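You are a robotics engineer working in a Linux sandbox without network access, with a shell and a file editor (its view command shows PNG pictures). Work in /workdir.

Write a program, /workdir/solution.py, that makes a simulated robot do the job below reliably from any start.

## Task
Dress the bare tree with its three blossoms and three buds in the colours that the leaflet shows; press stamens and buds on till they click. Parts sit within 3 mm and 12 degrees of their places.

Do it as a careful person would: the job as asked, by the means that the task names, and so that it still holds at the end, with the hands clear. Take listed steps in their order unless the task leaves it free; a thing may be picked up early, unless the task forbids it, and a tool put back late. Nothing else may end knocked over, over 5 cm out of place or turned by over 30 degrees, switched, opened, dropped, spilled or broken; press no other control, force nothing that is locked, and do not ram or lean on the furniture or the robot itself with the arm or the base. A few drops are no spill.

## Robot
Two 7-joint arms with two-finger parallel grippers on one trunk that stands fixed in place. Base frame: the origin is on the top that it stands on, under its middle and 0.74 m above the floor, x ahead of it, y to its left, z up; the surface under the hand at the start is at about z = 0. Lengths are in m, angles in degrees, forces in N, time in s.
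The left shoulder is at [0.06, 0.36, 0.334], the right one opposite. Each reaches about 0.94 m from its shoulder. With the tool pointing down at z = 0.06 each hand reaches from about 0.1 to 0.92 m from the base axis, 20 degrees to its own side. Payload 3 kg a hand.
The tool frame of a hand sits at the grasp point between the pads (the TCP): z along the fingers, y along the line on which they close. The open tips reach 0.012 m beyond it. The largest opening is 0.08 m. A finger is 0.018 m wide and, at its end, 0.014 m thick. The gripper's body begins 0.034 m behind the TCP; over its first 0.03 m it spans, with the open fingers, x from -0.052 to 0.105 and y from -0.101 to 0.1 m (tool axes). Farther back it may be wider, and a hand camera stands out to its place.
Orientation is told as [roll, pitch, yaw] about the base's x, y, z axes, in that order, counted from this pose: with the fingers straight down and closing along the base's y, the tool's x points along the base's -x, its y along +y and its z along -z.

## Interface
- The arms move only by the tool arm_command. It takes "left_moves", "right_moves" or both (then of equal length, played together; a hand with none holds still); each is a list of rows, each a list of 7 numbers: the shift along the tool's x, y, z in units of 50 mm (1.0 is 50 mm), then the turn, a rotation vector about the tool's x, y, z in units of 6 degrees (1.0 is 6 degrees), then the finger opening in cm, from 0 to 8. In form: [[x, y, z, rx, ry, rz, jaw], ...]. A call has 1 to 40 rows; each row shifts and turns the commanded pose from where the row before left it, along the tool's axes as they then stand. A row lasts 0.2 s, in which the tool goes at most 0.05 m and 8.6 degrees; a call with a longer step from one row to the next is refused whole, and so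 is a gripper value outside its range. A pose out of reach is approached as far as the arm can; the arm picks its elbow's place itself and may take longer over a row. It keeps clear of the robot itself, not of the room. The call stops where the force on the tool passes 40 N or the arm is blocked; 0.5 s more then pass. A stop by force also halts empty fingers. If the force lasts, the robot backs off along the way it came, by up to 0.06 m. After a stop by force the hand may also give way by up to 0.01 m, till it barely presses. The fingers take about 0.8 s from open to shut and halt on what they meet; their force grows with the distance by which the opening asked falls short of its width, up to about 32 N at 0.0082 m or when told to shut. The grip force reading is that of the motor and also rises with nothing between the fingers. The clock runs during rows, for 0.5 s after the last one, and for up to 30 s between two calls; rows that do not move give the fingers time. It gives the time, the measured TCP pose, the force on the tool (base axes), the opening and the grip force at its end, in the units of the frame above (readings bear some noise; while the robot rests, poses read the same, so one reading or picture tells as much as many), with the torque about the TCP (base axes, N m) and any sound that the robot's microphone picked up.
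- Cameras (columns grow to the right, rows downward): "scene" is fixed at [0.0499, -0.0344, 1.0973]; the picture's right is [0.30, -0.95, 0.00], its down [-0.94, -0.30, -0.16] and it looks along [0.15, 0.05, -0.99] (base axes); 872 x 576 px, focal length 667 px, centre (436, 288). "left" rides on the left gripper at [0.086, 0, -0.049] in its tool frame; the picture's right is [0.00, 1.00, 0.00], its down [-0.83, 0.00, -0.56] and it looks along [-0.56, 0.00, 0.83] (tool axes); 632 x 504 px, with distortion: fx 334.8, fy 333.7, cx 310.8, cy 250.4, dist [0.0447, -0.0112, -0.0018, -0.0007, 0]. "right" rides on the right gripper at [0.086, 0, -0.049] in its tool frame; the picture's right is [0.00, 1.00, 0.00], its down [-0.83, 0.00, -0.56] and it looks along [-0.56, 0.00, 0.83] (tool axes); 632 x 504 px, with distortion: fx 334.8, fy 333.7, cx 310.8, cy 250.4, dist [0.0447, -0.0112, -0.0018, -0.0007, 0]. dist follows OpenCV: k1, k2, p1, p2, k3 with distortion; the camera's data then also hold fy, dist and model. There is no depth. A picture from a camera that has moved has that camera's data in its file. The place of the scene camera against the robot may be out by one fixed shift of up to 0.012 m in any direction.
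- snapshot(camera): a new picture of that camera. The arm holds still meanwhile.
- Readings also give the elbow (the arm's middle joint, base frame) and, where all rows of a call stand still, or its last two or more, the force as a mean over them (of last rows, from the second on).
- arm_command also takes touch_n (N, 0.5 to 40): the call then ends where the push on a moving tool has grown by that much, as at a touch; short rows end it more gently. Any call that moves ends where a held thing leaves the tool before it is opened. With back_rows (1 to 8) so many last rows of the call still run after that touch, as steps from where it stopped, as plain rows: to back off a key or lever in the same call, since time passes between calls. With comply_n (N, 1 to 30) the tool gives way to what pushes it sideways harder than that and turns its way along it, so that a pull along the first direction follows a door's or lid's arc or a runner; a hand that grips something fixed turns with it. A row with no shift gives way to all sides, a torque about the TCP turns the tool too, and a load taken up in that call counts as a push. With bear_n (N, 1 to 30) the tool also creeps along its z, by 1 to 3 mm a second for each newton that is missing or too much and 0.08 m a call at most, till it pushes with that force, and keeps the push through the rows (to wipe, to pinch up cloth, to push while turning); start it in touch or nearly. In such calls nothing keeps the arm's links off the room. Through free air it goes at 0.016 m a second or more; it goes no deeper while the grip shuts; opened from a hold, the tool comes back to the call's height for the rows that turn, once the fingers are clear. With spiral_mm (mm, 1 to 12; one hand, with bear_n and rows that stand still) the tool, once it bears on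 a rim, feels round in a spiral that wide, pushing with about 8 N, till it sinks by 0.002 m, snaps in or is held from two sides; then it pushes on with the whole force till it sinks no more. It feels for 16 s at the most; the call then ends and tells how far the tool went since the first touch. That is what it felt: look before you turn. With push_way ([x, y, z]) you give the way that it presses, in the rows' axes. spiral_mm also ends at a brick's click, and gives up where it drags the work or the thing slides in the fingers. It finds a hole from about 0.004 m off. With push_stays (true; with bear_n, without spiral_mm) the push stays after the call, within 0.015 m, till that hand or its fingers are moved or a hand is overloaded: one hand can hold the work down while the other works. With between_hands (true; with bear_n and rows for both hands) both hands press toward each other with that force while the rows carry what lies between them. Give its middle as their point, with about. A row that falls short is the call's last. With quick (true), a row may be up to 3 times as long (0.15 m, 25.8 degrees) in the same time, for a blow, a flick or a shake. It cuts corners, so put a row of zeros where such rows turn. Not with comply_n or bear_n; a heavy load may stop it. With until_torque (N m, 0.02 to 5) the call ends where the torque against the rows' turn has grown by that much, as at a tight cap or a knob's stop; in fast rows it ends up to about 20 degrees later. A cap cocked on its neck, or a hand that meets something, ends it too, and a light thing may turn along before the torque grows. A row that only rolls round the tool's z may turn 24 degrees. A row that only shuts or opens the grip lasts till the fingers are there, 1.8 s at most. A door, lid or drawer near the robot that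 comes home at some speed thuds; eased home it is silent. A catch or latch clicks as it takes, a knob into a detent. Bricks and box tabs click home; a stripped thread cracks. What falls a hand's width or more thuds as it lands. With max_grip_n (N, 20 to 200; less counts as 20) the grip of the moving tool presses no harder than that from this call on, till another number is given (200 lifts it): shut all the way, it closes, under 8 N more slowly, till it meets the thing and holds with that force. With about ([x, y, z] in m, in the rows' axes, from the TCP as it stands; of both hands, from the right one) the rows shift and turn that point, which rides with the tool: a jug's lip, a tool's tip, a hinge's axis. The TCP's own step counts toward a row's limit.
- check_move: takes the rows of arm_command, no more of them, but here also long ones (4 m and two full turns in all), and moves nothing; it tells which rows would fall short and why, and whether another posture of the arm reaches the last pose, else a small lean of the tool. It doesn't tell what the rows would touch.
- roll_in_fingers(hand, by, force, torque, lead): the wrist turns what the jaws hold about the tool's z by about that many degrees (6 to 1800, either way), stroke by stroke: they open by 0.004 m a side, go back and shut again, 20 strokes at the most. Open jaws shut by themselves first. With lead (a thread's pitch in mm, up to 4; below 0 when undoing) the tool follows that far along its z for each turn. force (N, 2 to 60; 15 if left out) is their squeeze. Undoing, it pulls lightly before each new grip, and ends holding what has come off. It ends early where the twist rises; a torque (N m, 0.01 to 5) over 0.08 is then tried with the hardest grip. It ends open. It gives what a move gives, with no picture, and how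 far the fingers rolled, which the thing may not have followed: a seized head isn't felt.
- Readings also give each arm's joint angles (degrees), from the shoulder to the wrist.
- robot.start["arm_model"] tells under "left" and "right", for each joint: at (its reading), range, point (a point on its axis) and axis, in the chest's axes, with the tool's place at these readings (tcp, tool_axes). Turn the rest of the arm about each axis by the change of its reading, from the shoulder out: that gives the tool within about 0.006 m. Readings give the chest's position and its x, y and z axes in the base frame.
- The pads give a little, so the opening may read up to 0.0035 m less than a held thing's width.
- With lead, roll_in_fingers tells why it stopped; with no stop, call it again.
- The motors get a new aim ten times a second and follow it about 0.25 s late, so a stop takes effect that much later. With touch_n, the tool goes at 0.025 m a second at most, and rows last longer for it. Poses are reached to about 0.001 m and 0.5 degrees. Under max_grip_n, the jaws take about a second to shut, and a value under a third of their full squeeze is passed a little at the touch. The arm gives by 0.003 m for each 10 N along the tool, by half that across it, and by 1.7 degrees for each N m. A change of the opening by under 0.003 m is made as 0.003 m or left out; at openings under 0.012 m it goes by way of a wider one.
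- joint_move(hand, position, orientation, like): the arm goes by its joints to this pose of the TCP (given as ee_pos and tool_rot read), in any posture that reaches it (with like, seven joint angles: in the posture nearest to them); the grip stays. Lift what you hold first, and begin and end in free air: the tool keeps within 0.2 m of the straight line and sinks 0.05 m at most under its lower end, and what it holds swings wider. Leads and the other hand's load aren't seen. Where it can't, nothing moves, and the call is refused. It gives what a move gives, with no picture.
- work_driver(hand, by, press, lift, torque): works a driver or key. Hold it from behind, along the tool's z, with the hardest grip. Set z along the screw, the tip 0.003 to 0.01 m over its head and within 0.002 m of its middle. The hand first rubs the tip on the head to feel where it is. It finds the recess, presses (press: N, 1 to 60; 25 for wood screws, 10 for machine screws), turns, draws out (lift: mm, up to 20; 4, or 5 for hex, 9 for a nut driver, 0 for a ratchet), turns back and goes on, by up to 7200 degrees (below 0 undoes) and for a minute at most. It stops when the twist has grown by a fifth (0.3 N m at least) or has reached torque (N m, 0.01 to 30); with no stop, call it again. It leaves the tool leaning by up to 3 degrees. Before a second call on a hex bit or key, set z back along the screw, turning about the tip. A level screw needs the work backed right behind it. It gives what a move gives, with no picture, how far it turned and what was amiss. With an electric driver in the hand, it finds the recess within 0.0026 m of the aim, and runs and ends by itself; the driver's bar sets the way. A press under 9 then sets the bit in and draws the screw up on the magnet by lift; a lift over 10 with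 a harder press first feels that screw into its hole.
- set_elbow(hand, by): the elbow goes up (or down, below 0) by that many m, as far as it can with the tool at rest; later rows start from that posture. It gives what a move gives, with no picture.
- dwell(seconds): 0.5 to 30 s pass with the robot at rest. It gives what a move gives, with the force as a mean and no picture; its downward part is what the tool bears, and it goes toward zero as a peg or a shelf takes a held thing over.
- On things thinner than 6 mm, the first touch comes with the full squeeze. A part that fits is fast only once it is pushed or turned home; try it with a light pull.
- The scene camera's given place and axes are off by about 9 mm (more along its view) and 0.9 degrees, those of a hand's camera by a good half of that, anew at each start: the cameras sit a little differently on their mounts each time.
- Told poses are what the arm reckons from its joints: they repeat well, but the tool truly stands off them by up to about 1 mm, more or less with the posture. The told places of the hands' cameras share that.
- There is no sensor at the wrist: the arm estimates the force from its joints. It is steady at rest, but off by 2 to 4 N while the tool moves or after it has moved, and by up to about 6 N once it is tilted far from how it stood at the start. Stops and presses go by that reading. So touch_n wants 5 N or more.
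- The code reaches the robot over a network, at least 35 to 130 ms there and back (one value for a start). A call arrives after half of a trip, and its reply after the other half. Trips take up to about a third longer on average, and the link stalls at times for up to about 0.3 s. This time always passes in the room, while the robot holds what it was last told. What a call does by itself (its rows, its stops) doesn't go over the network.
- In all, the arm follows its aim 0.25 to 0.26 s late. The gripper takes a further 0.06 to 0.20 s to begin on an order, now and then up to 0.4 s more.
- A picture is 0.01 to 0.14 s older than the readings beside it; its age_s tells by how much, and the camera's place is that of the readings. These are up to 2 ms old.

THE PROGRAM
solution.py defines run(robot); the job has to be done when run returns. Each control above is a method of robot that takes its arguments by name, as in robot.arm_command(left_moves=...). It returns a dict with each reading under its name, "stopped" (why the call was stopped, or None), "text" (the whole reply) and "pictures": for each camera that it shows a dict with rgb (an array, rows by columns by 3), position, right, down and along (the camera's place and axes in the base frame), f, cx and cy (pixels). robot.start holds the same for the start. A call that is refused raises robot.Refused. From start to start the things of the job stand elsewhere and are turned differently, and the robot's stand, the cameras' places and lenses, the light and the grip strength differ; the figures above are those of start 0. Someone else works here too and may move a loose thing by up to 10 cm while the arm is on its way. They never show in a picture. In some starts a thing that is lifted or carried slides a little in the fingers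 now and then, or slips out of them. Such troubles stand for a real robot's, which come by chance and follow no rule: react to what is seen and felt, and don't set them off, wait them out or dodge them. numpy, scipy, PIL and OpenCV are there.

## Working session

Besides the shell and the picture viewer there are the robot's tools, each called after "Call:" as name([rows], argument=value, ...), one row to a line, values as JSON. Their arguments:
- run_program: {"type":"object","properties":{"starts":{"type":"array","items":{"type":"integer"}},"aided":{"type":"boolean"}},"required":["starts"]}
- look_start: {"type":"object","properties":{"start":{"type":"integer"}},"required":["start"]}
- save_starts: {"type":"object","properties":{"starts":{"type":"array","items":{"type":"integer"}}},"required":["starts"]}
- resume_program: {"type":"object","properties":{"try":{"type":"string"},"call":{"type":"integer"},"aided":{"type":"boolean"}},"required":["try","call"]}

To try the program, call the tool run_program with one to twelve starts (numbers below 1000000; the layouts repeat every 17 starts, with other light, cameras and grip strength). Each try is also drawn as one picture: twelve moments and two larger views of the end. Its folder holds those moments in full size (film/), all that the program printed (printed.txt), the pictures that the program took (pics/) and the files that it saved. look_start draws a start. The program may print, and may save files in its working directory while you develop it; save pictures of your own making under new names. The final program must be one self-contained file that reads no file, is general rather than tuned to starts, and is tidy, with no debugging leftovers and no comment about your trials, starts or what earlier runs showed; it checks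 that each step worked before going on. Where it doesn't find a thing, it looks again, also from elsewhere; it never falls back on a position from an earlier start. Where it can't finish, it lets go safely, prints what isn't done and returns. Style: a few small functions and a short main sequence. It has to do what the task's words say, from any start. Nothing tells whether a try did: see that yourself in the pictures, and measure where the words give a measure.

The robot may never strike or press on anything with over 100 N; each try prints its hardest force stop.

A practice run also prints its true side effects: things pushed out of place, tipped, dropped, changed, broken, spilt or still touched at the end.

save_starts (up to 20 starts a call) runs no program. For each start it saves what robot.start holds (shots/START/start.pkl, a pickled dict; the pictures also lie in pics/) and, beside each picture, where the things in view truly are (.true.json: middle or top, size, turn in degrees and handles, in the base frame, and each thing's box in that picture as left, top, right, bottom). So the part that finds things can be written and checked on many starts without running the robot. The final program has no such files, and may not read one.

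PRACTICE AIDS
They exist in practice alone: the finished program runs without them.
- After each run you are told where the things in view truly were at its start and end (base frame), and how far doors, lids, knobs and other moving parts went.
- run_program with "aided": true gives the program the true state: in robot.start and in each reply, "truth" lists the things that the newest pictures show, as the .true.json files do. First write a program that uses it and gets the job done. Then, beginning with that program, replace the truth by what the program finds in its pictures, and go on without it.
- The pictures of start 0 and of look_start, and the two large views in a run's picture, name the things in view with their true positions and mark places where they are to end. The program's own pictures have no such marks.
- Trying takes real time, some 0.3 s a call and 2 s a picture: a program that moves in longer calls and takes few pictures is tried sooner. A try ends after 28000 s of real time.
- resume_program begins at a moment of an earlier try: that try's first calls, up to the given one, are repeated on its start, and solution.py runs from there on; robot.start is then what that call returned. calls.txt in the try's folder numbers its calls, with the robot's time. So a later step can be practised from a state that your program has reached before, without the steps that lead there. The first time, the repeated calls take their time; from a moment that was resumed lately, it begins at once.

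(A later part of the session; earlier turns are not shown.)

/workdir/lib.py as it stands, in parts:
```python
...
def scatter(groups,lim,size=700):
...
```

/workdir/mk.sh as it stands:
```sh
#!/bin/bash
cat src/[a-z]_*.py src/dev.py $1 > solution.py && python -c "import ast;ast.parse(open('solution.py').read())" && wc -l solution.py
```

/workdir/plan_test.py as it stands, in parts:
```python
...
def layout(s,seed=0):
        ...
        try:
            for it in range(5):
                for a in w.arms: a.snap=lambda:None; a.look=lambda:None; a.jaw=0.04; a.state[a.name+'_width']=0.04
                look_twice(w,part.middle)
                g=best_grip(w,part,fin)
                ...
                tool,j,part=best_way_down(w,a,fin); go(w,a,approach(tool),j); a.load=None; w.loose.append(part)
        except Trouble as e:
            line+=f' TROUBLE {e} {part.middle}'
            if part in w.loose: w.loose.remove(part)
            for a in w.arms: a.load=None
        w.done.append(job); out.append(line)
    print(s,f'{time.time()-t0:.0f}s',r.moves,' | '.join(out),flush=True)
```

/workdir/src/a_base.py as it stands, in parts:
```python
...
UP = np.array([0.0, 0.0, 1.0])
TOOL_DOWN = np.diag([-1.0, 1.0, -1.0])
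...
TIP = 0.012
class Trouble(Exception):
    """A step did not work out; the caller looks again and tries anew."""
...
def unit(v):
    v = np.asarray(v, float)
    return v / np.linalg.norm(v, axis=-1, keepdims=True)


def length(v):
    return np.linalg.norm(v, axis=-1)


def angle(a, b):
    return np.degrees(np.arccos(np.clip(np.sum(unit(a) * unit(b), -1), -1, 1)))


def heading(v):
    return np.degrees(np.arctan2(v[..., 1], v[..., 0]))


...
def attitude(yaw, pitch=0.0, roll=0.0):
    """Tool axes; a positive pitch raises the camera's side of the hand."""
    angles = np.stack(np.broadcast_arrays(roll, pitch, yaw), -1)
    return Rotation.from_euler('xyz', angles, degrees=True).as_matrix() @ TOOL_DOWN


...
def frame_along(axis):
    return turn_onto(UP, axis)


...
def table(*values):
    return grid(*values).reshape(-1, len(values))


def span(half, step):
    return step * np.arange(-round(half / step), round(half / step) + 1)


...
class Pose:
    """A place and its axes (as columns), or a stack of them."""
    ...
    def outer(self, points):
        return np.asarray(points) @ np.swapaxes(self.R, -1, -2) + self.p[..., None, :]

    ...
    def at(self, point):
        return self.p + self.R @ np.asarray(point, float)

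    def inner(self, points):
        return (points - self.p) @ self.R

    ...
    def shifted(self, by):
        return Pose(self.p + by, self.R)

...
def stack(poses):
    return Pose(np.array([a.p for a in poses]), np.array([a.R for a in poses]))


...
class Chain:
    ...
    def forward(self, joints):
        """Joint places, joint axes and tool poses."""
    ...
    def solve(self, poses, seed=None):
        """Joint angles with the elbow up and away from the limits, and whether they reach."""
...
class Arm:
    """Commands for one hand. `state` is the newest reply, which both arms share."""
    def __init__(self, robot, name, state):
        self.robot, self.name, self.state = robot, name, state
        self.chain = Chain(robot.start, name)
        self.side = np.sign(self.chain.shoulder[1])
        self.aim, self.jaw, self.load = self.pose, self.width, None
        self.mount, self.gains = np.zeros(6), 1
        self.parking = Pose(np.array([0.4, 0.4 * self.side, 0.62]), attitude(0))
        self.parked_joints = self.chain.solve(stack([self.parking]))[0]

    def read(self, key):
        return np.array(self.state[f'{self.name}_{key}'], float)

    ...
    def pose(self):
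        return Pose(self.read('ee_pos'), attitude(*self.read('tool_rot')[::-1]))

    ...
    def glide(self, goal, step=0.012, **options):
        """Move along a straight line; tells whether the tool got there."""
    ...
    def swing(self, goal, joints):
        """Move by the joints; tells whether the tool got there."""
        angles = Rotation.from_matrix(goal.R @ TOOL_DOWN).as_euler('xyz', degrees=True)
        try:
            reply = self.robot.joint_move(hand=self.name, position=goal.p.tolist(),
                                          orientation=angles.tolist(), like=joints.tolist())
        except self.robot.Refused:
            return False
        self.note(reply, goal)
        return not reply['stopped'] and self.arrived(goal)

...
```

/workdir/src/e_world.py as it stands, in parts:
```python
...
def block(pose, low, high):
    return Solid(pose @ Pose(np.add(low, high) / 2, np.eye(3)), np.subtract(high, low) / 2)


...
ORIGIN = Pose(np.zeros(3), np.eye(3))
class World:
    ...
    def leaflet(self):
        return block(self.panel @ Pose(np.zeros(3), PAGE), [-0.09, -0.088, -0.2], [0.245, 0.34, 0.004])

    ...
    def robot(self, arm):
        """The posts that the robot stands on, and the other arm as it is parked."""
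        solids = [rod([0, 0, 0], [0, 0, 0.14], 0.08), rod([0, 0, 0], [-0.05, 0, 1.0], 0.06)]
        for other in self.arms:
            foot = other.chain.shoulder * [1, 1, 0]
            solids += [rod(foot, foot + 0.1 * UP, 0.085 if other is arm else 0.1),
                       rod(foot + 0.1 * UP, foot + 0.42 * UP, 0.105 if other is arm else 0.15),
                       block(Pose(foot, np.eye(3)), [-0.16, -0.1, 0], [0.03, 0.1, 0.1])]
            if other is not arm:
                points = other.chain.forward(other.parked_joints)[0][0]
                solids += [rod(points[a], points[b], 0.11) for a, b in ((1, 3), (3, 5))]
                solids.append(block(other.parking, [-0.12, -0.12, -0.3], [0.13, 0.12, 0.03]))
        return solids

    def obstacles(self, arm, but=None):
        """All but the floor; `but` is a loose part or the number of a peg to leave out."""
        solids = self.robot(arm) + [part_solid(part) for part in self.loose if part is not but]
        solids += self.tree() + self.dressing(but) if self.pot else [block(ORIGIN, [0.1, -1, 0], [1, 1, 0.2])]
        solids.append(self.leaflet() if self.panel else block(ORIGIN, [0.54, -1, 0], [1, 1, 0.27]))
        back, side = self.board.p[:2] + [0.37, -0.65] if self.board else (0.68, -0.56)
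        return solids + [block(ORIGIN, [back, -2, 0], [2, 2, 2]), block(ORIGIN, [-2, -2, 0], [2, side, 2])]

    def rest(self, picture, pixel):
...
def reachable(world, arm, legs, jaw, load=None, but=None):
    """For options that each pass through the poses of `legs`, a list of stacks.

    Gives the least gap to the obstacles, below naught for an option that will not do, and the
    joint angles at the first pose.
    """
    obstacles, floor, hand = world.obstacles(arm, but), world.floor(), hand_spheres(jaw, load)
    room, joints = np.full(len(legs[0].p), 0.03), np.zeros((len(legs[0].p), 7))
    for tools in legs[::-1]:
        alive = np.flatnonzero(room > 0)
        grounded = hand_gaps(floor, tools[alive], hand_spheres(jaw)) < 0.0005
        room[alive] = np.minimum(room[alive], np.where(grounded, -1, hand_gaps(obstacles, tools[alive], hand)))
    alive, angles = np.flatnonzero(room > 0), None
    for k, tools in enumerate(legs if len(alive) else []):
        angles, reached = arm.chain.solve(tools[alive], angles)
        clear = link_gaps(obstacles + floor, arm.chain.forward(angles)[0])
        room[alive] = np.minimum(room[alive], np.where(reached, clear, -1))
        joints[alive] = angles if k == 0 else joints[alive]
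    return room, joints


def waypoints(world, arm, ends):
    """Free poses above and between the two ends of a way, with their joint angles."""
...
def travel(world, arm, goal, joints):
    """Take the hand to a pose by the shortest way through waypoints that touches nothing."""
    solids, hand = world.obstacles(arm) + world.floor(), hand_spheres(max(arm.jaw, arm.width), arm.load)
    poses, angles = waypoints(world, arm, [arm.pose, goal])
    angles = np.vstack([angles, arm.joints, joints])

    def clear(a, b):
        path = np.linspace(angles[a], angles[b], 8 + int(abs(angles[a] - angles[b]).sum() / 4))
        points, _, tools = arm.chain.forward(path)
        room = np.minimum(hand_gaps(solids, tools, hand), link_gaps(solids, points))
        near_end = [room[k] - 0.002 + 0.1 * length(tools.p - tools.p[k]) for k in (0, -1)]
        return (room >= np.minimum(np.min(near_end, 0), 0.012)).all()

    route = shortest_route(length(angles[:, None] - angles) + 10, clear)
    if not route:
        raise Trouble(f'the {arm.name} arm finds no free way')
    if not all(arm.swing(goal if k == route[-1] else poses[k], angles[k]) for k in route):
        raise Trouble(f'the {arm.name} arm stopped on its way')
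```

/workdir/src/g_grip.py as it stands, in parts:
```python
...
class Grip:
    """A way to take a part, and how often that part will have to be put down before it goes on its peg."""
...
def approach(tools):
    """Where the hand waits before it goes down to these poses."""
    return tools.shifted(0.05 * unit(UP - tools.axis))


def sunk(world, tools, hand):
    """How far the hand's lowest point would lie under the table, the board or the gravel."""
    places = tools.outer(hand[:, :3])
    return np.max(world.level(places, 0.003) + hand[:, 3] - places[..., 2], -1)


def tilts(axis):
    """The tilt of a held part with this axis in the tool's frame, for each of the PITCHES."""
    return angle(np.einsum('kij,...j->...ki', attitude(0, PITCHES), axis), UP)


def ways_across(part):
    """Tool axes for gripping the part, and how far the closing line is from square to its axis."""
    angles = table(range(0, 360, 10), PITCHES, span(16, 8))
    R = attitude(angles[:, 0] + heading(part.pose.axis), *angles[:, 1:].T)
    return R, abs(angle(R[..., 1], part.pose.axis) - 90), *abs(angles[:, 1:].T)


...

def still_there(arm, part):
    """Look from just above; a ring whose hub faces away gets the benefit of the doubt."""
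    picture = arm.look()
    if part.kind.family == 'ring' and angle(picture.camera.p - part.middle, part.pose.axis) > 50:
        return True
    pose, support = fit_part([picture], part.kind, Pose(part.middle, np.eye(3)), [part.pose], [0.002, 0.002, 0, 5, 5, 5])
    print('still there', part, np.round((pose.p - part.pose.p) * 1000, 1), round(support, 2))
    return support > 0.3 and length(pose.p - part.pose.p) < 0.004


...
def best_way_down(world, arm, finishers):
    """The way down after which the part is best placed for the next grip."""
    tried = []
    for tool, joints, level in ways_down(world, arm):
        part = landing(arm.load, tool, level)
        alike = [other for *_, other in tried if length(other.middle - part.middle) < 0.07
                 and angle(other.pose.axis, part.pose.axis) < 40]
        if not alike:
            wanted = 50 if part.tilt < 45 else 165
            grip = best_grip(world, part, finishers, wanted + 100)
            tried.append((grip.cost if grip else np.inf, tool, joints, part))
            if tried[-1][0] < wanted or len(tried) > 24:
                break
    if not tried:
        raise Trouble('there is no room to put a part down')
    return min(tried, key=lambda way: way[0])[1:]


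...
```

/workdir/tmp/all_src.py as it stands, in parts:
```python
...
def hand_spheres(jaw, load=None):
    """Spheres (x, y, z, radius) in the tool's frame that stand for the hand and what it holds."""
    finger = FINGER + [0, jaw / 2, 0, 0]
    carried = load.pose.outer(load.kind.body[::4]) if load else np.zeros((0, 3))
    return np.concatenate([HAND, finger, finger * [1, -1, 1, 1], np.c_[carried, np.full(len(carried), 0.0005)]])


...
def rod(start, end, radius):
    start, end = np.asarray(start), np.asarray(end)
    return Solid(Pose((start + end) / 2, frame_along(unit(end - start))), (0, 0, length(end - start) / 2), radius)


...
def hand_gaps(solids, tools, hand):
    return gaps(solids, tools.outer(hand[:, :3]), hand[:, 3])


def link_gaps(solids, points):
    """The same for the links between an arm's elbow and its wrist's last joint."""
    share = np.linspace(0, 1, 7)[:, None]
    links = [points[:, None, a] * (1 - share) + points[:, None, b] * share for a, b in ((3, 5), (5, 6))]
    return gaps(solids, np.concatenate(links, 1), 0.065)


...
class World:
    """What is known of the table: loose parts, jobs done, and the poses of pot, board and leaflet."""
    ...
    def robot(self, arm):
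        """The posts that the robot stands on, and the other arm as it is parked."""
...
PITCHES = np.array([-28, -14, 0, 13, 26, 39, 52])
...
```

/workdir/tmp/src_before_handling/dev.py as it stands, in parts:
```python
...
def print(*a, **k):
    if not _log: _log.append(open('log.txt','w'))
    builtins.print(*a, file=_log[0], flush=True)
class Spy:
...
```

```bash
cd /workdir && cat exp5.py; cut -c1-420 runs/013_start21/log.txt | head -30
```

```text
def run(robot):
    raw=robot; robot=Spy(robot); state=dict(robot.start)
    world=World([Arm(robot,n,state) for n in('left','right')])
    for a in world.arms: a.glide(a.aim.shifted(UP*(0.40-a.aim.p[2])),0.04)
    for a in world.arms[::-1]: park(world,a)
    a=world.arms[0]; rng=np.random.default_rng(1); out=[]
    a.swing(Pose(np.array([0.42,0.2,0.33]),attitude(0,20)),a.chain.solve(stack([Pose(np.array([0.42,0.2,0.33]),attitude(0,20))]))[0][0])
    N=30000
    T=Pose(np.c_[rng.uniform(0,0.3,N),rng.uniform(-0.15,0.55,N),rng.uniform(0.02,0.25,N)],attitude(rng.uniform(-110,110,N),rng.uniform(0,65,N)))
    sol=world.robot(a)[:4]; hand=hand_spheres(0.08)
    g=np.full(N,9.0); P=T.outer(hand[:,:3])
    for s in sol: g=np.minimum(g,(s.distance(P)-hand[:,3]).min(1))
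    k=np.flatnonzero((g>0.001)&(g<0.07)&((P[...,2]-hand[:,3]).min(1)>0))[:2500]; q,ok=a.chain.solve(T[k]); k=k[ok][:350]; q=q[ok]
    for i,j in zip(k,q):
        st=a.aim; tw=Rotation.from_matrix(st.R.T@T.R[i]).as_rotvec(degrees=True)
        r=raw.check_move(left_moves=[[*map(float,st.R.T@(T.p[i]-st.p)/0.05),*map(float,tw/6),8.0]])
        out.append((T.p[i],T.R[i],j,g[i],r['text']))
    pickle.dump(out,open('probe.pkl','wb'))
   [1] t=1.2 arm_c left [0.4738, 0.3323, 0.4003] [0.0, 0.0, 0.0] F[-1.5, -0.2, -2.7] w=0.08   
   [2] t=2.4 arm_c right [0.4833, -0.1893, 0.4006] [0.0, -0.1, 0.0] F[0.3, 0.5, -0.8] w=0.08   
   [3] t=3.9 joint right [0.4197, -0.4004, 0.4501] [0.0, -0.2, -0.1] F[0.5, 0.3, -1.4] w=0.08 err 0.5 dq 0.4 J [-6, -36, 0, 135, 0, 80, -6]  
   [4] t=5.2 joint left [0.4202, 0.4003, 0.4504] [0.0, -0.1, 0.1] F[-3.1, -0.1, 0.6] w=0.08 err 0.5 dq 0.4 J [-6, -36, 0, 135, 0, 80, -6]  
   [5] t=7.0 joint left [0.4202, 0.2, 0.3297] [0.0, 20.2, -0.1] F[-1.6, -0.9, 1.3] w=0.08 err 0.4 dq 0.9 J [20, -15, 0, 133, 7, 81, 18]  
```

```bash
cd /workdir && cat > t.py <<'E'
from plan_test import *
import re,collections
O=pickle.load(open('runs/013_start21/probe.pkl','rb'))
c=collections.Counter(re.sub(r'-?\d+\.?\d*','N',o[4]) for o in O)
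for k,v in c.most_common(8): print(v,k[:700],'\n')
E
python t.py
```

```text
324 every row is in reach 

13 left hand would fall short: row N (row N: the arm would meet the other arm; short by N m and N degrees; no clear posture reaches the last pose from here; it does with the tool turned by [N, N, N] degrees about the base axes) 

9 left hand would fall short: row N (row N: the arm would meet the robot's body; short by N m and N degrees; another posture of the arm reaches the last pose) 

2 left hand would fall short: row N (row N: the arm would meet the other arm; short by N m and N degrees; no clear posture reaches the last pose from here) 

2 left hand would fall short: row N (row N: the arm would meet the robot's body; short by N m and N degrees; no clear posture reaches the last pose from here; it does with the tool turned by [N, N, N] degrees about the base axes) 
```

```bash
cd /workdir && cat > exp6.py <<'E'
def run(robot):
    raw=robot; robot=Spy(robot); state=dict(robot.start)
    world=World([Arm(robot,n,state) for n in('left','right')])
    for a in world.arms: a.glide(a.aim.shifted(UP*(0.40-a.aim.p[2])),0.04)
    for a in world.arms: a.swing(a.parking,a.parked_joints[0])
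    rng=np.random.default_rng(1); out=[]; foot=world.arms[1].chain.shoulder*[1,1,0]
    for a,count in zip(world.arms[::-1],(500,400)):
        ready=Pose(np.array([0.36,-0.2,0.25]),attitude(0,20))
        a.swing(ready,a.chain.solve(stack([ready]))[0][0])
        N=40000; r=rng.uniform(0.09,0.22,N); az=np.radians(rng.uniform(-10,110,N))
        T=Pose(foot+np.c_[r*np.cos(az),r*np.sin(az),rng.choice([0.017,0.025,0.06],N)],attitude(rng.uniform(-180,180,N),rng.choice(PITCHES,N),rng.choice([0,0,-16,16],N)))
        hand=hand_spheres(0.04); P=T.outer(hand[:,:3]); g=(length((P-foot)[...,:2])-hand[:,3]).min(1)
        k=np.flatnonzero((g>0.065)&(g<(0.115 if a.side<0 else 0.15))&((P[...,2]-hand[:,3]).min(1)>0))[:4000]; q,ok=a.chain.solve(T[k]); k=k[ok][:count]; q=q[ok]
        for i,j in zip(k,q):
            st=a.aim; tw=Rotation.from_matrix(st.R.T@T.R[i]).as_rotvec(degrees=True)
            r=raw.check_move(**{a.name+'_moves':[[*map(float,st.R.T@(T.p[i]-st.p)/0.05),*map(float,tw/6),4.0]]})
            out.append((a.name,T.p[i],T.R[i],j,g[i],r['text']))
        a.swing(a.parking,a.parked_joints[0])
    pickle.dump((out,foot),open('probe.pkl','wb'))
E
bash mk.sh exp6.py
```

```text
1492 solution.py
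```

Call:
run_program(starts=[0], aided=true)

```text
start 0: the program ran to its end; ended at 58 s after 908 calls; force stops 0; side effects: none; picture: runs/014_start0/film.png
truly, at the start (base frame, m): large petal ring middle [0.392, 0.259, 0.014], turned 5.0 degrees; small petal ring middle [0.302, 0.036, 0.017], turned 83.0 degrees; large petal ring middle [0.478, -0.055, 0.018], turned 115.0 degrees; small petal ring middle [0.14, 0.071, 0.008], turned 23.0 degrees; large petal ring middle [0.429, 0.133, 0.018], turned 166.0 degrees; small petal ring middle [0.562, 0.155, 0.008], turned 114.0 degrees; stamen middle [0.123, -0.262, 0.007], turned 11.0 degrees; flower bud middle [0.529, -0.405, 0.011], turned -162.0 degrees; stamen middle [0.451, -0.305, 0.016], turned -102.0 degrees; flower bud middle [0.495, -0.285, 0.019], turned -97.0 degrees; stamen middle [0.525, -0.151, 0.007], turned 2.0 degrees; flower bud middle [0.28, -0.31, 0.019], turned 138.0 degrees; blossom tree leaflet middle [0.63, -0.13, 0.133], turned -90.0 degrees; bare tree middle [0.322, -0.13, 0.087], turned -90.0 degrees; grey project board middle [0.35, -0.13, 0.005], turned -90.0 degrees
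truly, at the end (base frame, m): large petal ring middle [0.392, 0.259, 0.014], turned 5.0 degrees; small petal ring middle [0.302, 0.036, 0.017], turned 83.0 degrees; large petal ring middle [0.478, -0.055, 0.018], turned 115.0 degrees; small petal ring middle [0.14, 0.071, 0.008], turned 23.0 degrees; large petal ring middle [0.429, 0.133, 0.018], turned 166.0 degrees; small petal ring middle [0.562, 0.155, 0.008], turned 114.0 degrees; stamen middle [0.123, -0.262, 0.007], turned 11.0 degrees; flower bud middle [0.529, -0.405, 0.011], turned -162.0 degrees; stamen middle [0.451, -0.305, 0.016], turned -102.0 degrees; flower bud middle [0.495, -0.285, 0.019], turned -97.0 degrees; stamen middle [0.525, -0.151, 0.007], turned 2.0 degrees; flower bud middle [0.28, -0.31, 0.019], turned 138.0 degrees
```

```bash
cd /workdir && cat > t.py <<'E'
from plan_test import *
import re,collections
O,foot=pickle.load(open('runs/014_start0/probe.pkl','rb'))
r,w=layout(0); hand=hand_spheres(0.04); ims=[]
for a in w.arms[::-1]:
    oo=[o for o in O if o[0]==a.name]
    c=collections.Counter(re.sub(r'-?\d+\.?\d*','N',o[5]) for o in oo)
    for k,v in c.most_common(8): print(v,k[30:230])
    ok=np.array([('every row' in o[5]) or ('another posture' in o[5]) for o in oo]); direct=np.array(['every row' in o[5] for o in oo])
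    T=Pose(np.array([o[1] for o in oo]),np.array([o[2] for o in oo])); P=T.outer(hand[:,:3])
    pts=a.chain.forward(np.array([o[3] for o in oo]))[0]
    rad=length((P-foot)[...,:2])-hand[:,3]; z=P[...,2]
    k=rad.argmin(1); i=np.arange(len(oo)); g=rad[i,k]; zz=z[i,k]
    ims.append(scatter([(np.c_[g,zz][~ok],(0,0,255),2),(np.c_[g,zz][ok&~direct],(255,160,0),2),(np.c_[g,zz][direct],(0,160,0),2)],(0.0,0.3,0.0,0.3),600))
    for lo in np.arange(0.065,0.15,0.01):
        m=(g>=lo)&(g<lo+0.01); print(f'{lo:.3f}',m.sum(),ok[m].sum(),direct[m].sum(), 'low z:',(m&(zz<0.1)).sum(),ok[m&(zz<0.1)].sum())
cv2.imwrite('tmp/m.png',np.hstack(ims)[200:,:])
E
python t.py
```

```text
186 
163 ow N (row N: the arm would meet the robot's body; short by N m and N degrees; no clear posture reaches the last pose from here; it does with the tool turned by [N, N, N] degrees about the base axes)
50 ow N (row N: the arm would meet the robot's body; short by N m and N degrees; no clear posture reaches the last pose from here)
47 ow N (row N: joint N at its end (N is at the shoulder); short by N m and N degrees; no clear posture reaches the last pose from here; it does with the tool turned by [N, N, N] degrees about the base a
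29 ow N (row N: joint N at its end (N is at the shoulder); short by N m and N degrees; another posture of the arm reaches the last pose)
10 ow N (row N: the arm would meet the robot's body; short by N m and N degrees; another posture of the arm reaches the last pose)
8 ow N (row N: joint N, N at its end (N is at the shoulder); short by N m and N degrees; another posture of the arm reaches the last pose)
5 ow N (row N: joint N, N at its end (N is at the shoulder); short by N m and N degrees; no clear posture reaches the last pose from here; it does with the tool turned by [N, N, N] degrees about the bas
0.065 42 0 0 low z: 24 0
0.075 65 1 1 low z: 41 0
0.085 103 12 10 low z: 68 0
0.095 138 86 67 low z: 92 48
0.105 152 134 108 low z: 99 87
0.115 0 0 0 low z: 0 0
0.125 0 0 0 low z: 0 0
0.135 0 0 0 low z: 0 0
0.145 0 0 0 low z: 0 0
133 
109 w N (row N: the arm would meet the robot's body; short by N m and N degrees; no clear posture reaches the last pose from here; it does with the tool turned by [N, N, N] degrees about the base axes)
58 w N (row N: the arm would meet the other arm; short by N m and N degrees; no clear posture reaches the last pose from here; it does with the tool turned by [N, N, N] degrees about the base axes)
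33 w N (row N: the arm would meet the robot's body; short by N m and N degrees; another posture of the arm reaches the last pose)
29 w N (row N: the arm would meet the robot's body; short by N m and N degrees; no clear posture reaches the last pose from here)
14 w N (row N: the arm would meet the other arm; short by N m and N degrees; another posture of the arm reaches the last pose)
13 w N (row N: the arm would meet the other arm; short by N m and N degrees; no clear posture reaches the last pose from here)
5 w N (row N: joint N at its end (N is at the shoulder); short by N m and N degrees; another posture of the arm reaches the last pose)
0.065 71 1 1 low z: 24 0
0.075 67 2 1 low z: 22 0
0.085 50 7 6 low z: 31 3
0.095 63 40 27 low z: 41 28
0.105 56 47 32 low z: 23 20
0.115 52 50 37 low z: 28 26
0.125 20 19 13 low z: 9 8
0.135 15 14 11 low z: 9 8
0.145 6 6 5 low z: 1 1
```

View /workdir/tmp/m.png

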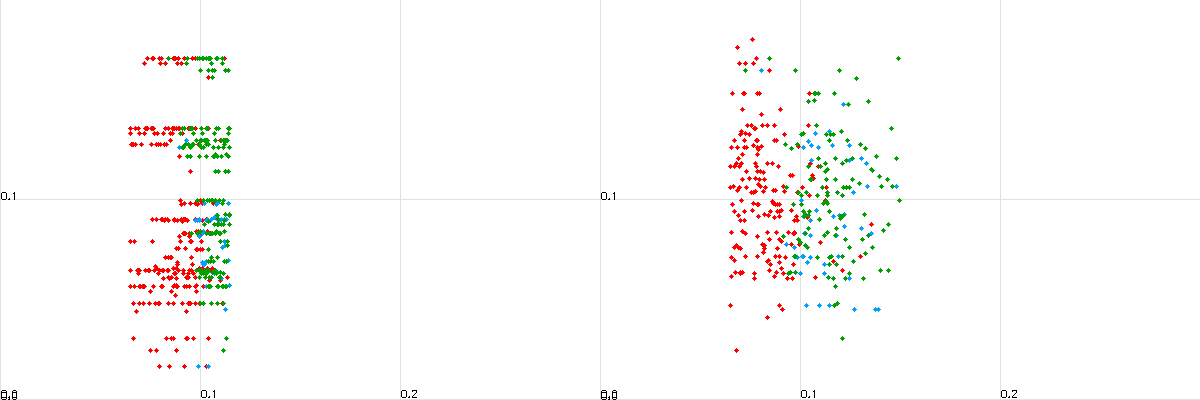

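```bash
cd /workdir && cat > t.py <<'E'
from plan_test import *
O,foot=pickle.load(open('runs/014_start0/probe.pkl','rb'))
r,w=layout(0); hand=hand_spheres(0.04); ims=[]
for a in w.arms[::-1]:
    oo=[o for o in O if o[0]==a.name]
    ok=np.array([('every row' in o[5]) or ('another posture' in o[5]) for o in oo])
    T=Pose(np.array([o[1] for o in oo]),np.array([o[2] for o in oo])); Q=np.array([o[3] for o in oo])
    pts=a.chain.forward(Q)[0]; res=[]
    post=w.robot(a)[:2]
    for r0,h0,r1,h1,r2 in itertools.product((0.095,0.1,0.105),(0.09,0.11),(0.085,0.09,0.095,0.1),(0.15,0.18,0.22),(0.08,0.09,0.105,0.12,0.135,0.15)):
        S=post+[rod(foot,foot+h0*UP,r0),rod(foot,foot+h1*UP,r1),rod(foot+h1*UP,foot+0.42*UP,r2)]
        g=np.minimum(hand_gaps(S,T,hand),link_gaps(S,pts)); p=g>0
        res.append(((p&~ok).sum()+(~p&ok).sum(),(p&~ok).sum(),(~p&ok).sum(),r0,h0,r1,h1,r2))
    print(a.name,ok.sum(),len(ok)); [print('  ',x) for x in sorted(res)[:6]]
    _,_,_,r0,h0,r1,h1,r2=sorted(res)[0]
    S=post+[rod(foot,foot+h0*UP,r0),rod(foot,foot+h1*UP,r1),rod(foot+h1*UP,foot+0.42*UP,r2)]
    g=np.minimum(hand_gaps(S,T,hand),link_gaps(S,pts))
    for i in np.flatnonzero((g>0.003)&~ok)[:14]: print('   ',T.p[i]-foot,np.round(Rotation.from_matrix(T.R[i]@TOOL_DOWN).as_euler('xyz',degrees=True)),np.round(Q[i]),round(g[i]*1000),oo[i][5][42:130])
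print(a.chain.low,a.chain.high)
E
python t.py | sed 's/np.int64//g'
```

```text
right 233 500
   ((83), (33), (50), 0.1, 0.09, 0.09, 0.15, 0.09)
   ((83), (33), (50), 0.1, 0.09, 0.09, 0.18, 0.08)
   ((83), (33), (50), 0.1, 0.09, 0.09, 0.18, 0.09)
   ((83), (33), (50), 0.1, 0.09, 0.09, 0.22, 0.08)
   ((83), (33), (50), 0.1, 0.09, 0.09, 0.22, 0.09)
   ((83), (33), (50), 0.1, 0.09, 0.09, 0.22, 0.105)
    [0.1282 0.0531 0.06  ] [ 0. 52. 69.] [ 44.   8.  -0. 169. -25.  55.  -2.] 5  the arm would meet the robot's body; short by 0.014 m and 4.0 degrees; no clear posture
    [0.18  0.12  0.017] [   0.   26. -106.] [ 33.  11.  -2. 171. 139.  28.  -2.] 17  joint 4 at its end (1 is at the shoulder); short by 0.089 m and 36.0 degrees; no clear 
    [0.0442 0.1305 0.025 ] [ 0. 52. 26.] [ 50.  17.   2. 167.  27.  48.  -2.] 4  the arm would meet the robot's body; short by 0.026 m and 3.0 degrees; no clear posture
    [0.1101 0.0959 0.06  ] [-0. 52. 85.] [ 61.   8.  -1. 168. -23.  55.  -2.] 13  the arm would meet the robot's body; short by 0.004 m and 1.0 degrees; no clear posture
    [0.1921 0.0964 0.017 ] [  0.  26. 139.] [  34.   11.   -4.  170. -112.   26.    4.] 4  the arm would meet the robot's body; short by 0.007 m and 3.0 degrees; no clear posture
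    [0.1846 0.0864 0.017 ] [   0.   13. -106.] [ 48.  13. -13. 168. 136.  16.   6.] 11  joint 4 at its end (1 is at the shoulder); short by 0.09 m and 36.0 degrees; no clear p
    [0.1314 0.0374 0.06  ] [-16.  52. -41.] [ -2.   9.   1. 167.  19.  57.  14.] 4  the arm would meet the robot's body; short by 0.015 m and 2.0 degrees; no clear posture
    [0.1532 0.1195 0.017 ] [  0.  13. -95.] [ 65.  13. -16. 170. 138.  17.   6.] 3  joint 4 at its end (1 is at the shoulder); short by 0.103 m and 36.0 degrees; no clear 
    [0.0944 0.1082 0.025 ] [ 0. 52. -3.] [ 25.  18.   2. 167.  31.  48.  -2.] 5  the arm would meet the robot's body; short by 0.017 m and 2.0 degrees; no clear posture
    [-0.0229  0.1412  0.017 ] [  0.  52. 151.] [124.  20.  -3. 166. -32.  47.   3.] 5  the arm would meet the robot's body; short by 0.076 m and 29.0 degrees; no clear postur
    [0.0899 0.1033 0.025 ] [-16.  52.  -8.] [ 30.  19.   2. 165.  20.  50.  12.] 4  the arm would meet the robot's body; short by 0.018 m and 2.0 degrees; no clear posture
    [0.1853 0.0849 0.017 ] [   0.   13. -104.] [ 46.  13. -12. 168. 134.  16.   5.] 9  joint 4 at its end (1 is at the shoulder); short by 0.088 m and 34.0 degrees; no clear 
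    [-0.0405  0.1883  0.017 ] [  0.  13. -35.] [130.  13. -18. 170. 141.  17.   8.] 6  joint 4 at its end (1 is at the shoulder); short by 0.224 m and 20.0 degrees; no clear 
    [-0.0637  0.2024  0.06  ] [ -16.   52. -172.] [140.   8.  -1. 170. -69.  54.  10.] 5  joint 4 at its end (1 is at the shoulder); short by 0.288 m and 113.0 degrees; no clear
left 186 400
   ((73), (5), (68), 0.1, 0.11, 0.095, 0.15, 0.08)
   ((74), (5), (69), 0.095, 0.09, 0.1, 0.15, 0.08)
   ((74), (5), (69), 0.095, 0.11, 0.1, 0.15, 0.08)
   ((74), (5), (69), 0.1, 0.09, 0.09, 0.18, 0.105)
   ((74), (5), (69), 0.1, 0.09, 0.09, 0.22, 0.105)
   ((74), (5), (69), 0.1, 0.09, 0.1, 0.15, 0.08)
    [0.2025 0.024  0.025 ] [  0.  26. 147.] [  88.   52.  -16.   95.  -22.   17. -113.] 4 the arm would meet the other arm; short by 0.1 m and 52.0 degrees; no clear posture reac
    [ 0.2074 -0.0089  0.025 ] [  0.  26. 138.] [  86.   56.  -13.   88.  -17.   17. -126.] 9 the arm would meet the other arm; short by 0.102 m and 48.0 degrees; no clear posture re
    [0.0904 0.1933 0.06  ] [ -0. -28. 110.] [  78.   36.    1.  106.    4.   65. -174.] 11 the arm would meet the other arm; short by 0.122 m and 50.0 degrees; no clear posture re
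    [0.1529 0.1375 0.06  ] [-16.   0. 100.] [  85.   34.   -8.  115.  -22.   33. -163.] 6 the arm would meet the other arm; short by 0.077 m and 33.0 degrees; no clear posture re
[-164.  -99. -164.    6. -164.  -33. -209.] [164.  99. 164. 174. 164. 179. 119.]
```

```bash
cd /workdir && cat > ed.py <<'E'
def sub(f,a,b):
    s=open(f).read(); assert s.count(a)==1,(f,a,s.count(a)); open(f,'w').write(s.replace(a,b))
def between(f,a,b,new):
    s=open(f).read(); i=s.index(a); k=s.index(b,i) if b else len(s); open(f,'w').write(s[:i]+new+s[k:])
E
python - <<'E'
from ed import *
sub('src/e_world.py',"""            solids += [rod(foot, foot + 0.1 * UP, 0.085 if other is arm else 0.1),
                       rod(foot + 0.1 * UP, foot + 0.42 * UP, 0.105 if other is arm else 0.15),
""","""            solids += [rod(foot, foot + 0.1 * UP, 0.1), rod(foot, foot + 0.42 * UP, 0.093),
""")
sub('src/e_world.py',"""                solids += [rod(points[a], points[b], 0.11) for a, b in ((1, 3), (3, 5))]
                solids.append(block(other.parking, [-0.12, -0.12, -0.3], [0.13, 0.12, 0.03]))
""","""                solids += [rod(points[a], points[b], 0.11) for a, b in ((1, 3), (3, 5))]
                solids += [rod(foot + 0.2 * UP, foot + 0.42 * UP, 0.135),
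                           block(other.parking, [-0.12, -0.12, -0.3], [0.13, 0.12, 0.03])]
""")
sub('src/e_world.py',"[0.245, 0.34, 0.004]","[0.245, 0.34, 0.002]")
sub('src/e_world.py',"""        return solids + [block(ORIGIN, [back, -2, 0], [2, 2, 2]), block(ORIGIN, [-2, -2, 0], [2, side, 2])]
""","""        return solids + [block(ORIGIN, [back, -2, 0], [2, 2, 2]), block(ORIGIN, [-2, -2, 0], [2, side, 2]),
                         block(ORIGIN, [-2, -2, 0], [-0.1, 2, 0.35])]
""")
sub('src/e_world.py',"""        joints[alive] = angles if k == 0 else joints[alive]
    return room, joints
""","""        joints[alive] = angles if k == 0 else joints[alive]
    for dead_end in arm.dead_ends:
        room[abs(joints - dead_end).max(1) < 12] = -1
    return room, joints
""")
sub('src/e_world.py',"""    if not route:
        raise Trouble(f'the {arm.name} arm finds no free way')
    if not all(arm.swing(goal if k == route[-1] else poses[k], angles[k]) for k in route):
        raise Trouble(f'the {arm.name} arm stopped on its way')
""","""    if not route:
        arm.dead_ends.append(joints)
        raise Trouble(f'the {arm.name} arm finds no free way')
    if not all(arm.swing(goal if k == route[-1] else poses[k], angles[k]) for k in route):
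        raise Trouble(f'the {arm.name} arm stopped on its way')
""")
sub('src/a_base.py',"""        except self.robot.Refused:
            return False
""","""        except self.robot.Refused:
            self.dead_ends.append(joints)
            return False
""")
sub('src/a_base.py',"self.mount, self.gains = np.zeros(6), 1\n","self.mount, self.gains, self.dead_ends = np.zeros(6), 1, []\n")
between('src/g_grip.py','def ways_across','def still_there','''def grips(world, arm, part, can_finish, neat, limit):
    """This arm's ways to take the part at a cost under the limit.

    A neat grip goes squarely across the part; any other serves only to get it out of a tight place.
    """
    kind, lying = part.kind, part.kind.family != 'ring' and 45 < part.tilt < 135
    yaw, pitch, roll, slide = table(range(0, 360, 10), PITCHES, span(16, 8), [0] if neat else span(0.005, 0.005)).T
    yaw += heading(part.pose.axis)
    R = attitude(yaw, pitch, roll)
    skew = abs(angle(R[..., 1], part.pose.axis) - 90)
    axes = unit(part.pose.axis @ R * np.where(skew[:, None] < 55, [1, 0, 1], 1))
    lean, any_way = tilts(axes).min(-1), lying and not neat
    height = kind.height / 2 if any_way else kind.hold if part.tilt < 15 else kind.side_hold
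    widths = 2 * kind.radius, np.hypot(2 * kind.profile[0][0], kind.height) if any_way else 2 * kind.radius
    jaw, contact = widths[1] + (0.014 if neat else 0.008), part.pose.at(height * UP)
    final = can_finish & neat & (part.tilt < 5) & (pitch == 0) & (roll == 0)
    regrips = np.where(final, 0, 1 + ((lean > kind.steady) | any_way))
    cost = (100 * regrips + 60 * (not neat) + 0.3 * abs(pitch) + 2 * abs(roll) + 3000 * abs(slide) + np.minimum(skew, 90 - skew)
            + 0.5 * np.minimum(lean, 60) + 50 * length(contact - arm.chain.shoulder) + world.chance.uniform(0, 8, len(R)))
    chosen = np.flatnonzero(((skew < 25) | any_way) & (cost < limit))
    tools = Pose(contact + slide[:, None] * attitude(yaw)[..., 0], R)[chosen]
    lift = sunk(world, tools, np.vstack([hand_spheres(jaw), hand_spheres(widths[0])])) + 0.0015
    tools = tools.shifted(np.maximum(lift, 0)[:, None] * UP)
    bite = bite_of(tools, part, contact)
    room, joints = reachable(world, arm, [approach(tools), tools], jaw, but=part)
    cost = cost[chosen] + 10000 * np.maximum(0.012 - room, 0) + 40000 * np.maximum(0.005 - bite, 0)
    for k in np.flatnonzero((room > 0) & (bite > -0.001) & (cost < limit)):
        axis, tool = axes[chosen[k]], tools[k]
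        held = Pose(tool.inner(contact) * [1, 0, 1] - height * axis, frame_along(axis))
        yield Grip(arm, tool, joints[k], jaw, widths, replace(part, pose=held), regrips[chosen[k]], cost[k])


def bite_of(tools, part, contact):
    """How far the fingertips reach below the two places where the pads will meet the part."""
    across = unit(np.cross(part.pose.axis, np.cross(tools.R[..., 1], part.pose.axis)) + 1e-9)
    tips = tools.outer([[-0.009, 0, TIP], [0.009, 0, TIP]])[..., 2].min(-1)
    return contact[2] - tips - part.kind.radius * abs(across - tools.R[..., 1])[:, 2]


def best_grip(world, part, finishers, limits=(60, 190, np.inf)):
    """The best way to take the part, or None; `finishers` are the arms that reach its peg."""
    for limit in limits:
        options = [grip for arm, neat in itertools.product(world.arms, (True, False))
                   for grip in grips(world, arm, part, arm in finishers, neat, limit)]
        if options:
            return min(options, key=lambda grip: grip.cost)
    return None


''')
sub('src/g_grip.py',"""            wanted = 50 if part.tilt < 45 else 165
            grip = best_grip(world, part, finishers, wanted + 100)
""","""            wanted = 50 if part.tilt < 45 else 165
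            grip = best_grip(world, part, finishers, [wanted + 30])
""")
sub('plan_test.py',"        try:\n            for it in range(5):\n","        for a in w.arms: a.dead_ends=[]\n        for it in range(6):\n            try:\n")
sub('plan_test.py',"""        except Trouble as e:
            line+=f' TROUBLE {e} {part.middle}'
            if part in w.loose: w.loose.remove(part)
            for a in w.arms: a.load=None
""","""            except Trouble as e:
                line+=f' TROUBLE {e} {part.middle}'
                if part not in w.loose: w.loose.append(part)
                for a in w.arms: a.load=None
        if part in w.loose: w.loose.remove(part); line+=' FAILED'
""")
E
export OMP_NUM_THREADS=1 OPENBLAS_NUM_THREADS=1; (timeout 575 python plan_test.py 0 0 1 2 3 4 5 6 7 8 > tmp/p1.txt 2>&1 &  timeout 575 python plan_test.py 0 9 10 11 12 13 14 15 16 > tmp/p2.txt 2>&1; wait); cat tmp/p1.txt tmp/p2.txt
```

```text
0 42s 142 la0[lr] l125 l25 | la1[lr] l78 | la2[l] l27 | sm0[lr] l134 l23 | sm1[lr] l128 r30 | sm2[l] l38 | st0[lr] NOGRIP[ 0.123 -0.262  0.007] | st1[lr] r277 r154 r24 | st2[l] l610 l142 l26 | bu3[lr] r288 r149 r25 | bu4[lr] r272 r138 r25 | bu5[lr] l313 TROUBLE the left arm finds no free way [ 0.28  -0.31   0.019] r340 r155 l44
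1 36s 158 la0[lr] r37 | la1[lr] l27 | la2[lr] l130 r36 | sm0[lr] l26 | sm1[lr] l128 l24 | sm2[lr] l132 r37 | st0[lr] l453 r139 l39 | st1[lr] l161 l24 | st2[lr] r416 r149 r25 | bu3[lr] l171 l35 | bu4[lr] r318 r145 r25 | bu5[lr] r402 r140 l39
2 53s 171 la0[r] l127 r40 | la1[lr] l190 l23 | la2[lr] r157 r39 | sm0[r] l134 r40 | sm1[lr] l125 l25 | sm2[lr] l148 l31 | st0[r] l299 r139 r24 | st1[lr] r143 r25 | st2[lr] r277 r144 r25 | bu3[lr] r267 r141 r24 | bu4[lr] r333 r141 TROUBLE the right arm finds no free way [ 0.36   -0.21    0.0196] r147 TROUBLE the right arm finds no free way [ 0.36   -0.21    0.0196] r169 r22 | bu5[lr] r264 r152 l36
3 41s 139 la0[lr] l138 | la1[lr] l125 l22 | la2[lr] r137 r41 | sm0[lr] r37 | sm1[lr] l31 | sm2[lr] l23 | st0[lr] r292 r26 | st1[lr] r278 r140 r26 | st2[lr] l364 l138 l23 | bu3[lr] r153 TROUBLE the right arm finds no free way [ 0.373 -0.33   0.02 ] l160 r26 | bu4[lr] r239 l37 TROUBLE the right arm finds no free way [ 0.3151 -0.2571  0.0244] l37 | bu5[lr] l158 r25
4 55s 173 la0[r] r42 | la1[lr] l135 l24 | la2[lr] r253 TROUBLE the right arm finds no free way [0.192 0.304 0.015] l289 l23 | sm0[r] TROUBLE the left arm finds no free way [0.19  0.207 0.011] r156 TROUBLE the right arm finds no free way [0.3574 0.3515 0.0165] r42 | sm1[lr] l133 r48 | sm2[lr] l131 TROUBLE the left arm finds no free way [0.28  0.262 0.017] l132 r39 | st0[r] l172 r27 | st1[lr] r302 r136 l35 | st2[lr] r434 TROUBLE the right arm finds no free way [0.224 0.011 0.016] l433 r158 r25 | bu3[lr] r700 r140 r25 | bu4[lr] r138 l36 | bu5[lr] r324 r146 l36
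5 39s 138 la0[lr] l24 | la1[lr] l124 l22 | la2[lr] TROUBLE the right arm finds no free way [ 0.173 -0.13   0.009] l30 | sm0[lr] l130 r38 | sm1[lr] l135 l24 | sm2[lr] l23 | st0[lr] r141 l38 | st1[lr] r143 r24 | st2[lr] r300 r148 r24 | bu3[lr] r395 r145 r25 | bu4[lr] l171 r23 | bu5[lr] r268 r141 l41
6 40s 159 la0[r] l126 r39 | la1[lr] l134 l23 | la2[lr] l169 l30 | sm0[r] l128 r42 | sm1[lr] l129 l25 | sm2[lr] r42 | st0[r] r337 l152 r27 | st1[lr] r363 l157 r27 | st2[lr] l157 l35 | bu3[lr] r140 l36 | bu4[lr] r154 r27 | bu5[lr] r300 r160 r30
7 72s 181 la0[lr] l26 | la1[lr] l24 | la2[l] r132 l23 | sm0[lr] r39 | sm1[lr] l131 l23 | sm2[l] l131 l24 | st0[lr] r255 r149 r28 | st1[lr] l432 TROUBLE the left arm finds no free way [ 0.133 -0.146  0.007] l478 TROUBLE the left arm finds no free way [ 0.133 -0.146  0.007] l481 TROUBLE the left arm finds no free way [ 0.133 -0.146  0.007] l582 TROUBLE the left arm finds no free way [ 0.4    -0.35    0.0159] r154 r23 | st2[l] l469 TROUBLE the left arm finds no free way [ 0.17  -0.144  0.016] l480 TROUBLE the left arm finds no free way [ 0.17  -0.144  0.016] l487 TROUBLE the left arm finds no free way [ 0.17  -0.144  0.016] l515 TROUBLE the left arm finds no free way [ 0.17  -0.144  0.016] l595 TROUBLE the left arm finds no free way [ 0.17  -0.144  0.016] l605 FAILED | bu3[lr] r151 l41 | bu4[lr] r267 r159 l42 | bu5[lr] l363 r139 r23
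8 29s 131 la0[r] l128 r43 | la1[lr] r38 | la2[lr] l24 | sm0[r] l134 r47 | sm1[lr] l170 l30 | sm2[lr] l24 | st0[r] r142 r22 | st1[lr] r162 l34 | st2[lr] r275 l160 l36 | bu3[lr] r283 r32 | bu4[lr] r146 r25 | bu5[lr] r156 r26
9 42s 162 la0[lr] l47 | la1[lr] l24 | la2[lr] l128 r35 | sm0[lr] l307 r39 | sm1[lr] r166 r37 | sm2[lr] l26 | st0[lr] r335 r151 r32 | st1[lr] l401 l145 l24 | st2[lr] l345 l140 l25 | bu3[lr] r160 l38 | bu4[lr] r156 r23 | bu5[lr] l265 TROUBLE the left arm finds no free way [ 0.251 -0.251  0.019] l280 r164 l42
10 42s 158 la0[lr] l25 | la1[lr] l126 | la2[lr] r29 | sm0[lr] l213 r34 | sm1[lr] l161 l24 | sm2[lr] r41 | st0[lr] r335 r141 r29 | st1[lr] l345 r159 l37 | st2[lr] r328 r139 r27 | bu3[lr] r136 r23 | bu4[lr] r323 r143 l42 | bu5[lr] l340 r142 l41
11 28s 117 la0[lr] r47 | la1[lr] r48 | la2[lr] TROUBLE no hand can look there [0.036 0.197 0.009] TROUBLE no hand can look there [0.036 0.197 0.009] TROUBLE no hand can look there [0.036 0.197 0.009] TROUBLE no hand can look there [0.036 0.197 0.009] TROUBLE no hand can look there [0.036 0.197 0.009] TROUBLE no hand can look there [0.036 0.197 0.009] FAILED | sm0[lr] l141 r35 | sm1[lr] l22 | sm2[lr] l27 | st0[lr] r140 l41 | st1[lr] r618 r139 l41 | st2[lr] r163 l39 | bu3[lr] r208 l37 | bu4[lr] r144 r23 | bu5[lr] r248 r160 r23
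12 57s 151 la0[lr] l26 | la1[lr] l23 | la2[lr] r34 | sm0[lr] l131 r35 | sm1[lr] l167 l24 | sm2[lr] r75 | st0[lr] r234 r23 | st1[lr] l276 TROUBLE the left arm finds no free way [ 0.175 -0.2    0.007] l352 TROUBLE the left arm finds no free way [ 0.175 -0.2    0.007] l355 r142 r23 | st2[lr] r335 r140 l38 | bu3[lr] r162 l41 | bu4[lr] r286 TROUBLE the right arm finds no free way [ 0.246 -0.199  0.02 ] r294 TROUBLE the right arm finds no free way [ 0.246 -0.199  0.02 ] l313 r141 l41 | bu5[lr] r140 r24
13 40s 165 la0[r] r35 | la1[lr] l24 | la2[lr] TROUBLE the left arm finds no free way [0.109 0.222 0.009] r263 TROUBLE the right arm finds no free way [0.109 0.222 0.009] l270 l22 | sm0[lr] l130 r39 | sm1[lr] r189 r37 | sm2[lr] l23 | st0[lr] l245 r28 | st1[lr] l175 r28 | st2[lr] r230 r25 | bu3[lr] r141 l37 | bu4[lr] l170 l40 | bu5[lr] l168 l34
14 38s 143 la0[r] r38 | la1[lr] l24 | la2[lr] l197 r39 | sm0[r] l128 r40 | sm1[lr] r98 TROUBLE the right arm finds no free way [0.218 0.23  0.017] r99 | sm2[lr] l26 | st0[r] l256 r158 r22 | st1[lr] r137 l32 | st2[lr] r189 r25 | bu3[lr] r237 r30 | bu4[lr] r138 r24 | bu5[lr] l336 r135 l33
15 35s 127 la0[r] r40 | la1[lr] l122 | la2[lr] l23 | sm0[r] l126 r41 | sm1[lr] l28 | sm2[lr] r39 | st0[r] r223 r30 | st1[lr] r140 r22 | st2[lr] r148 r22 | bu3[lr] r164 r25 | bu4[lr] r266 r151 l36 | bu5[lr] r414 r138 r22
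16 33s 146 la0[lr] r34 | la1[lr] l29 | la2[lr] l30 | sm0[lr] l133 r36 | sm1[lr] l126 l23 | sm2[lr] l72 | st0[lr] r140 r25 | st1[lr] r341 r154 r25 | st2[lr] l420 l139 l24 | bu3[lr] l266 r158 r24 | bu4[lr] l183 l34 | bu5[lr] r148 r23
```

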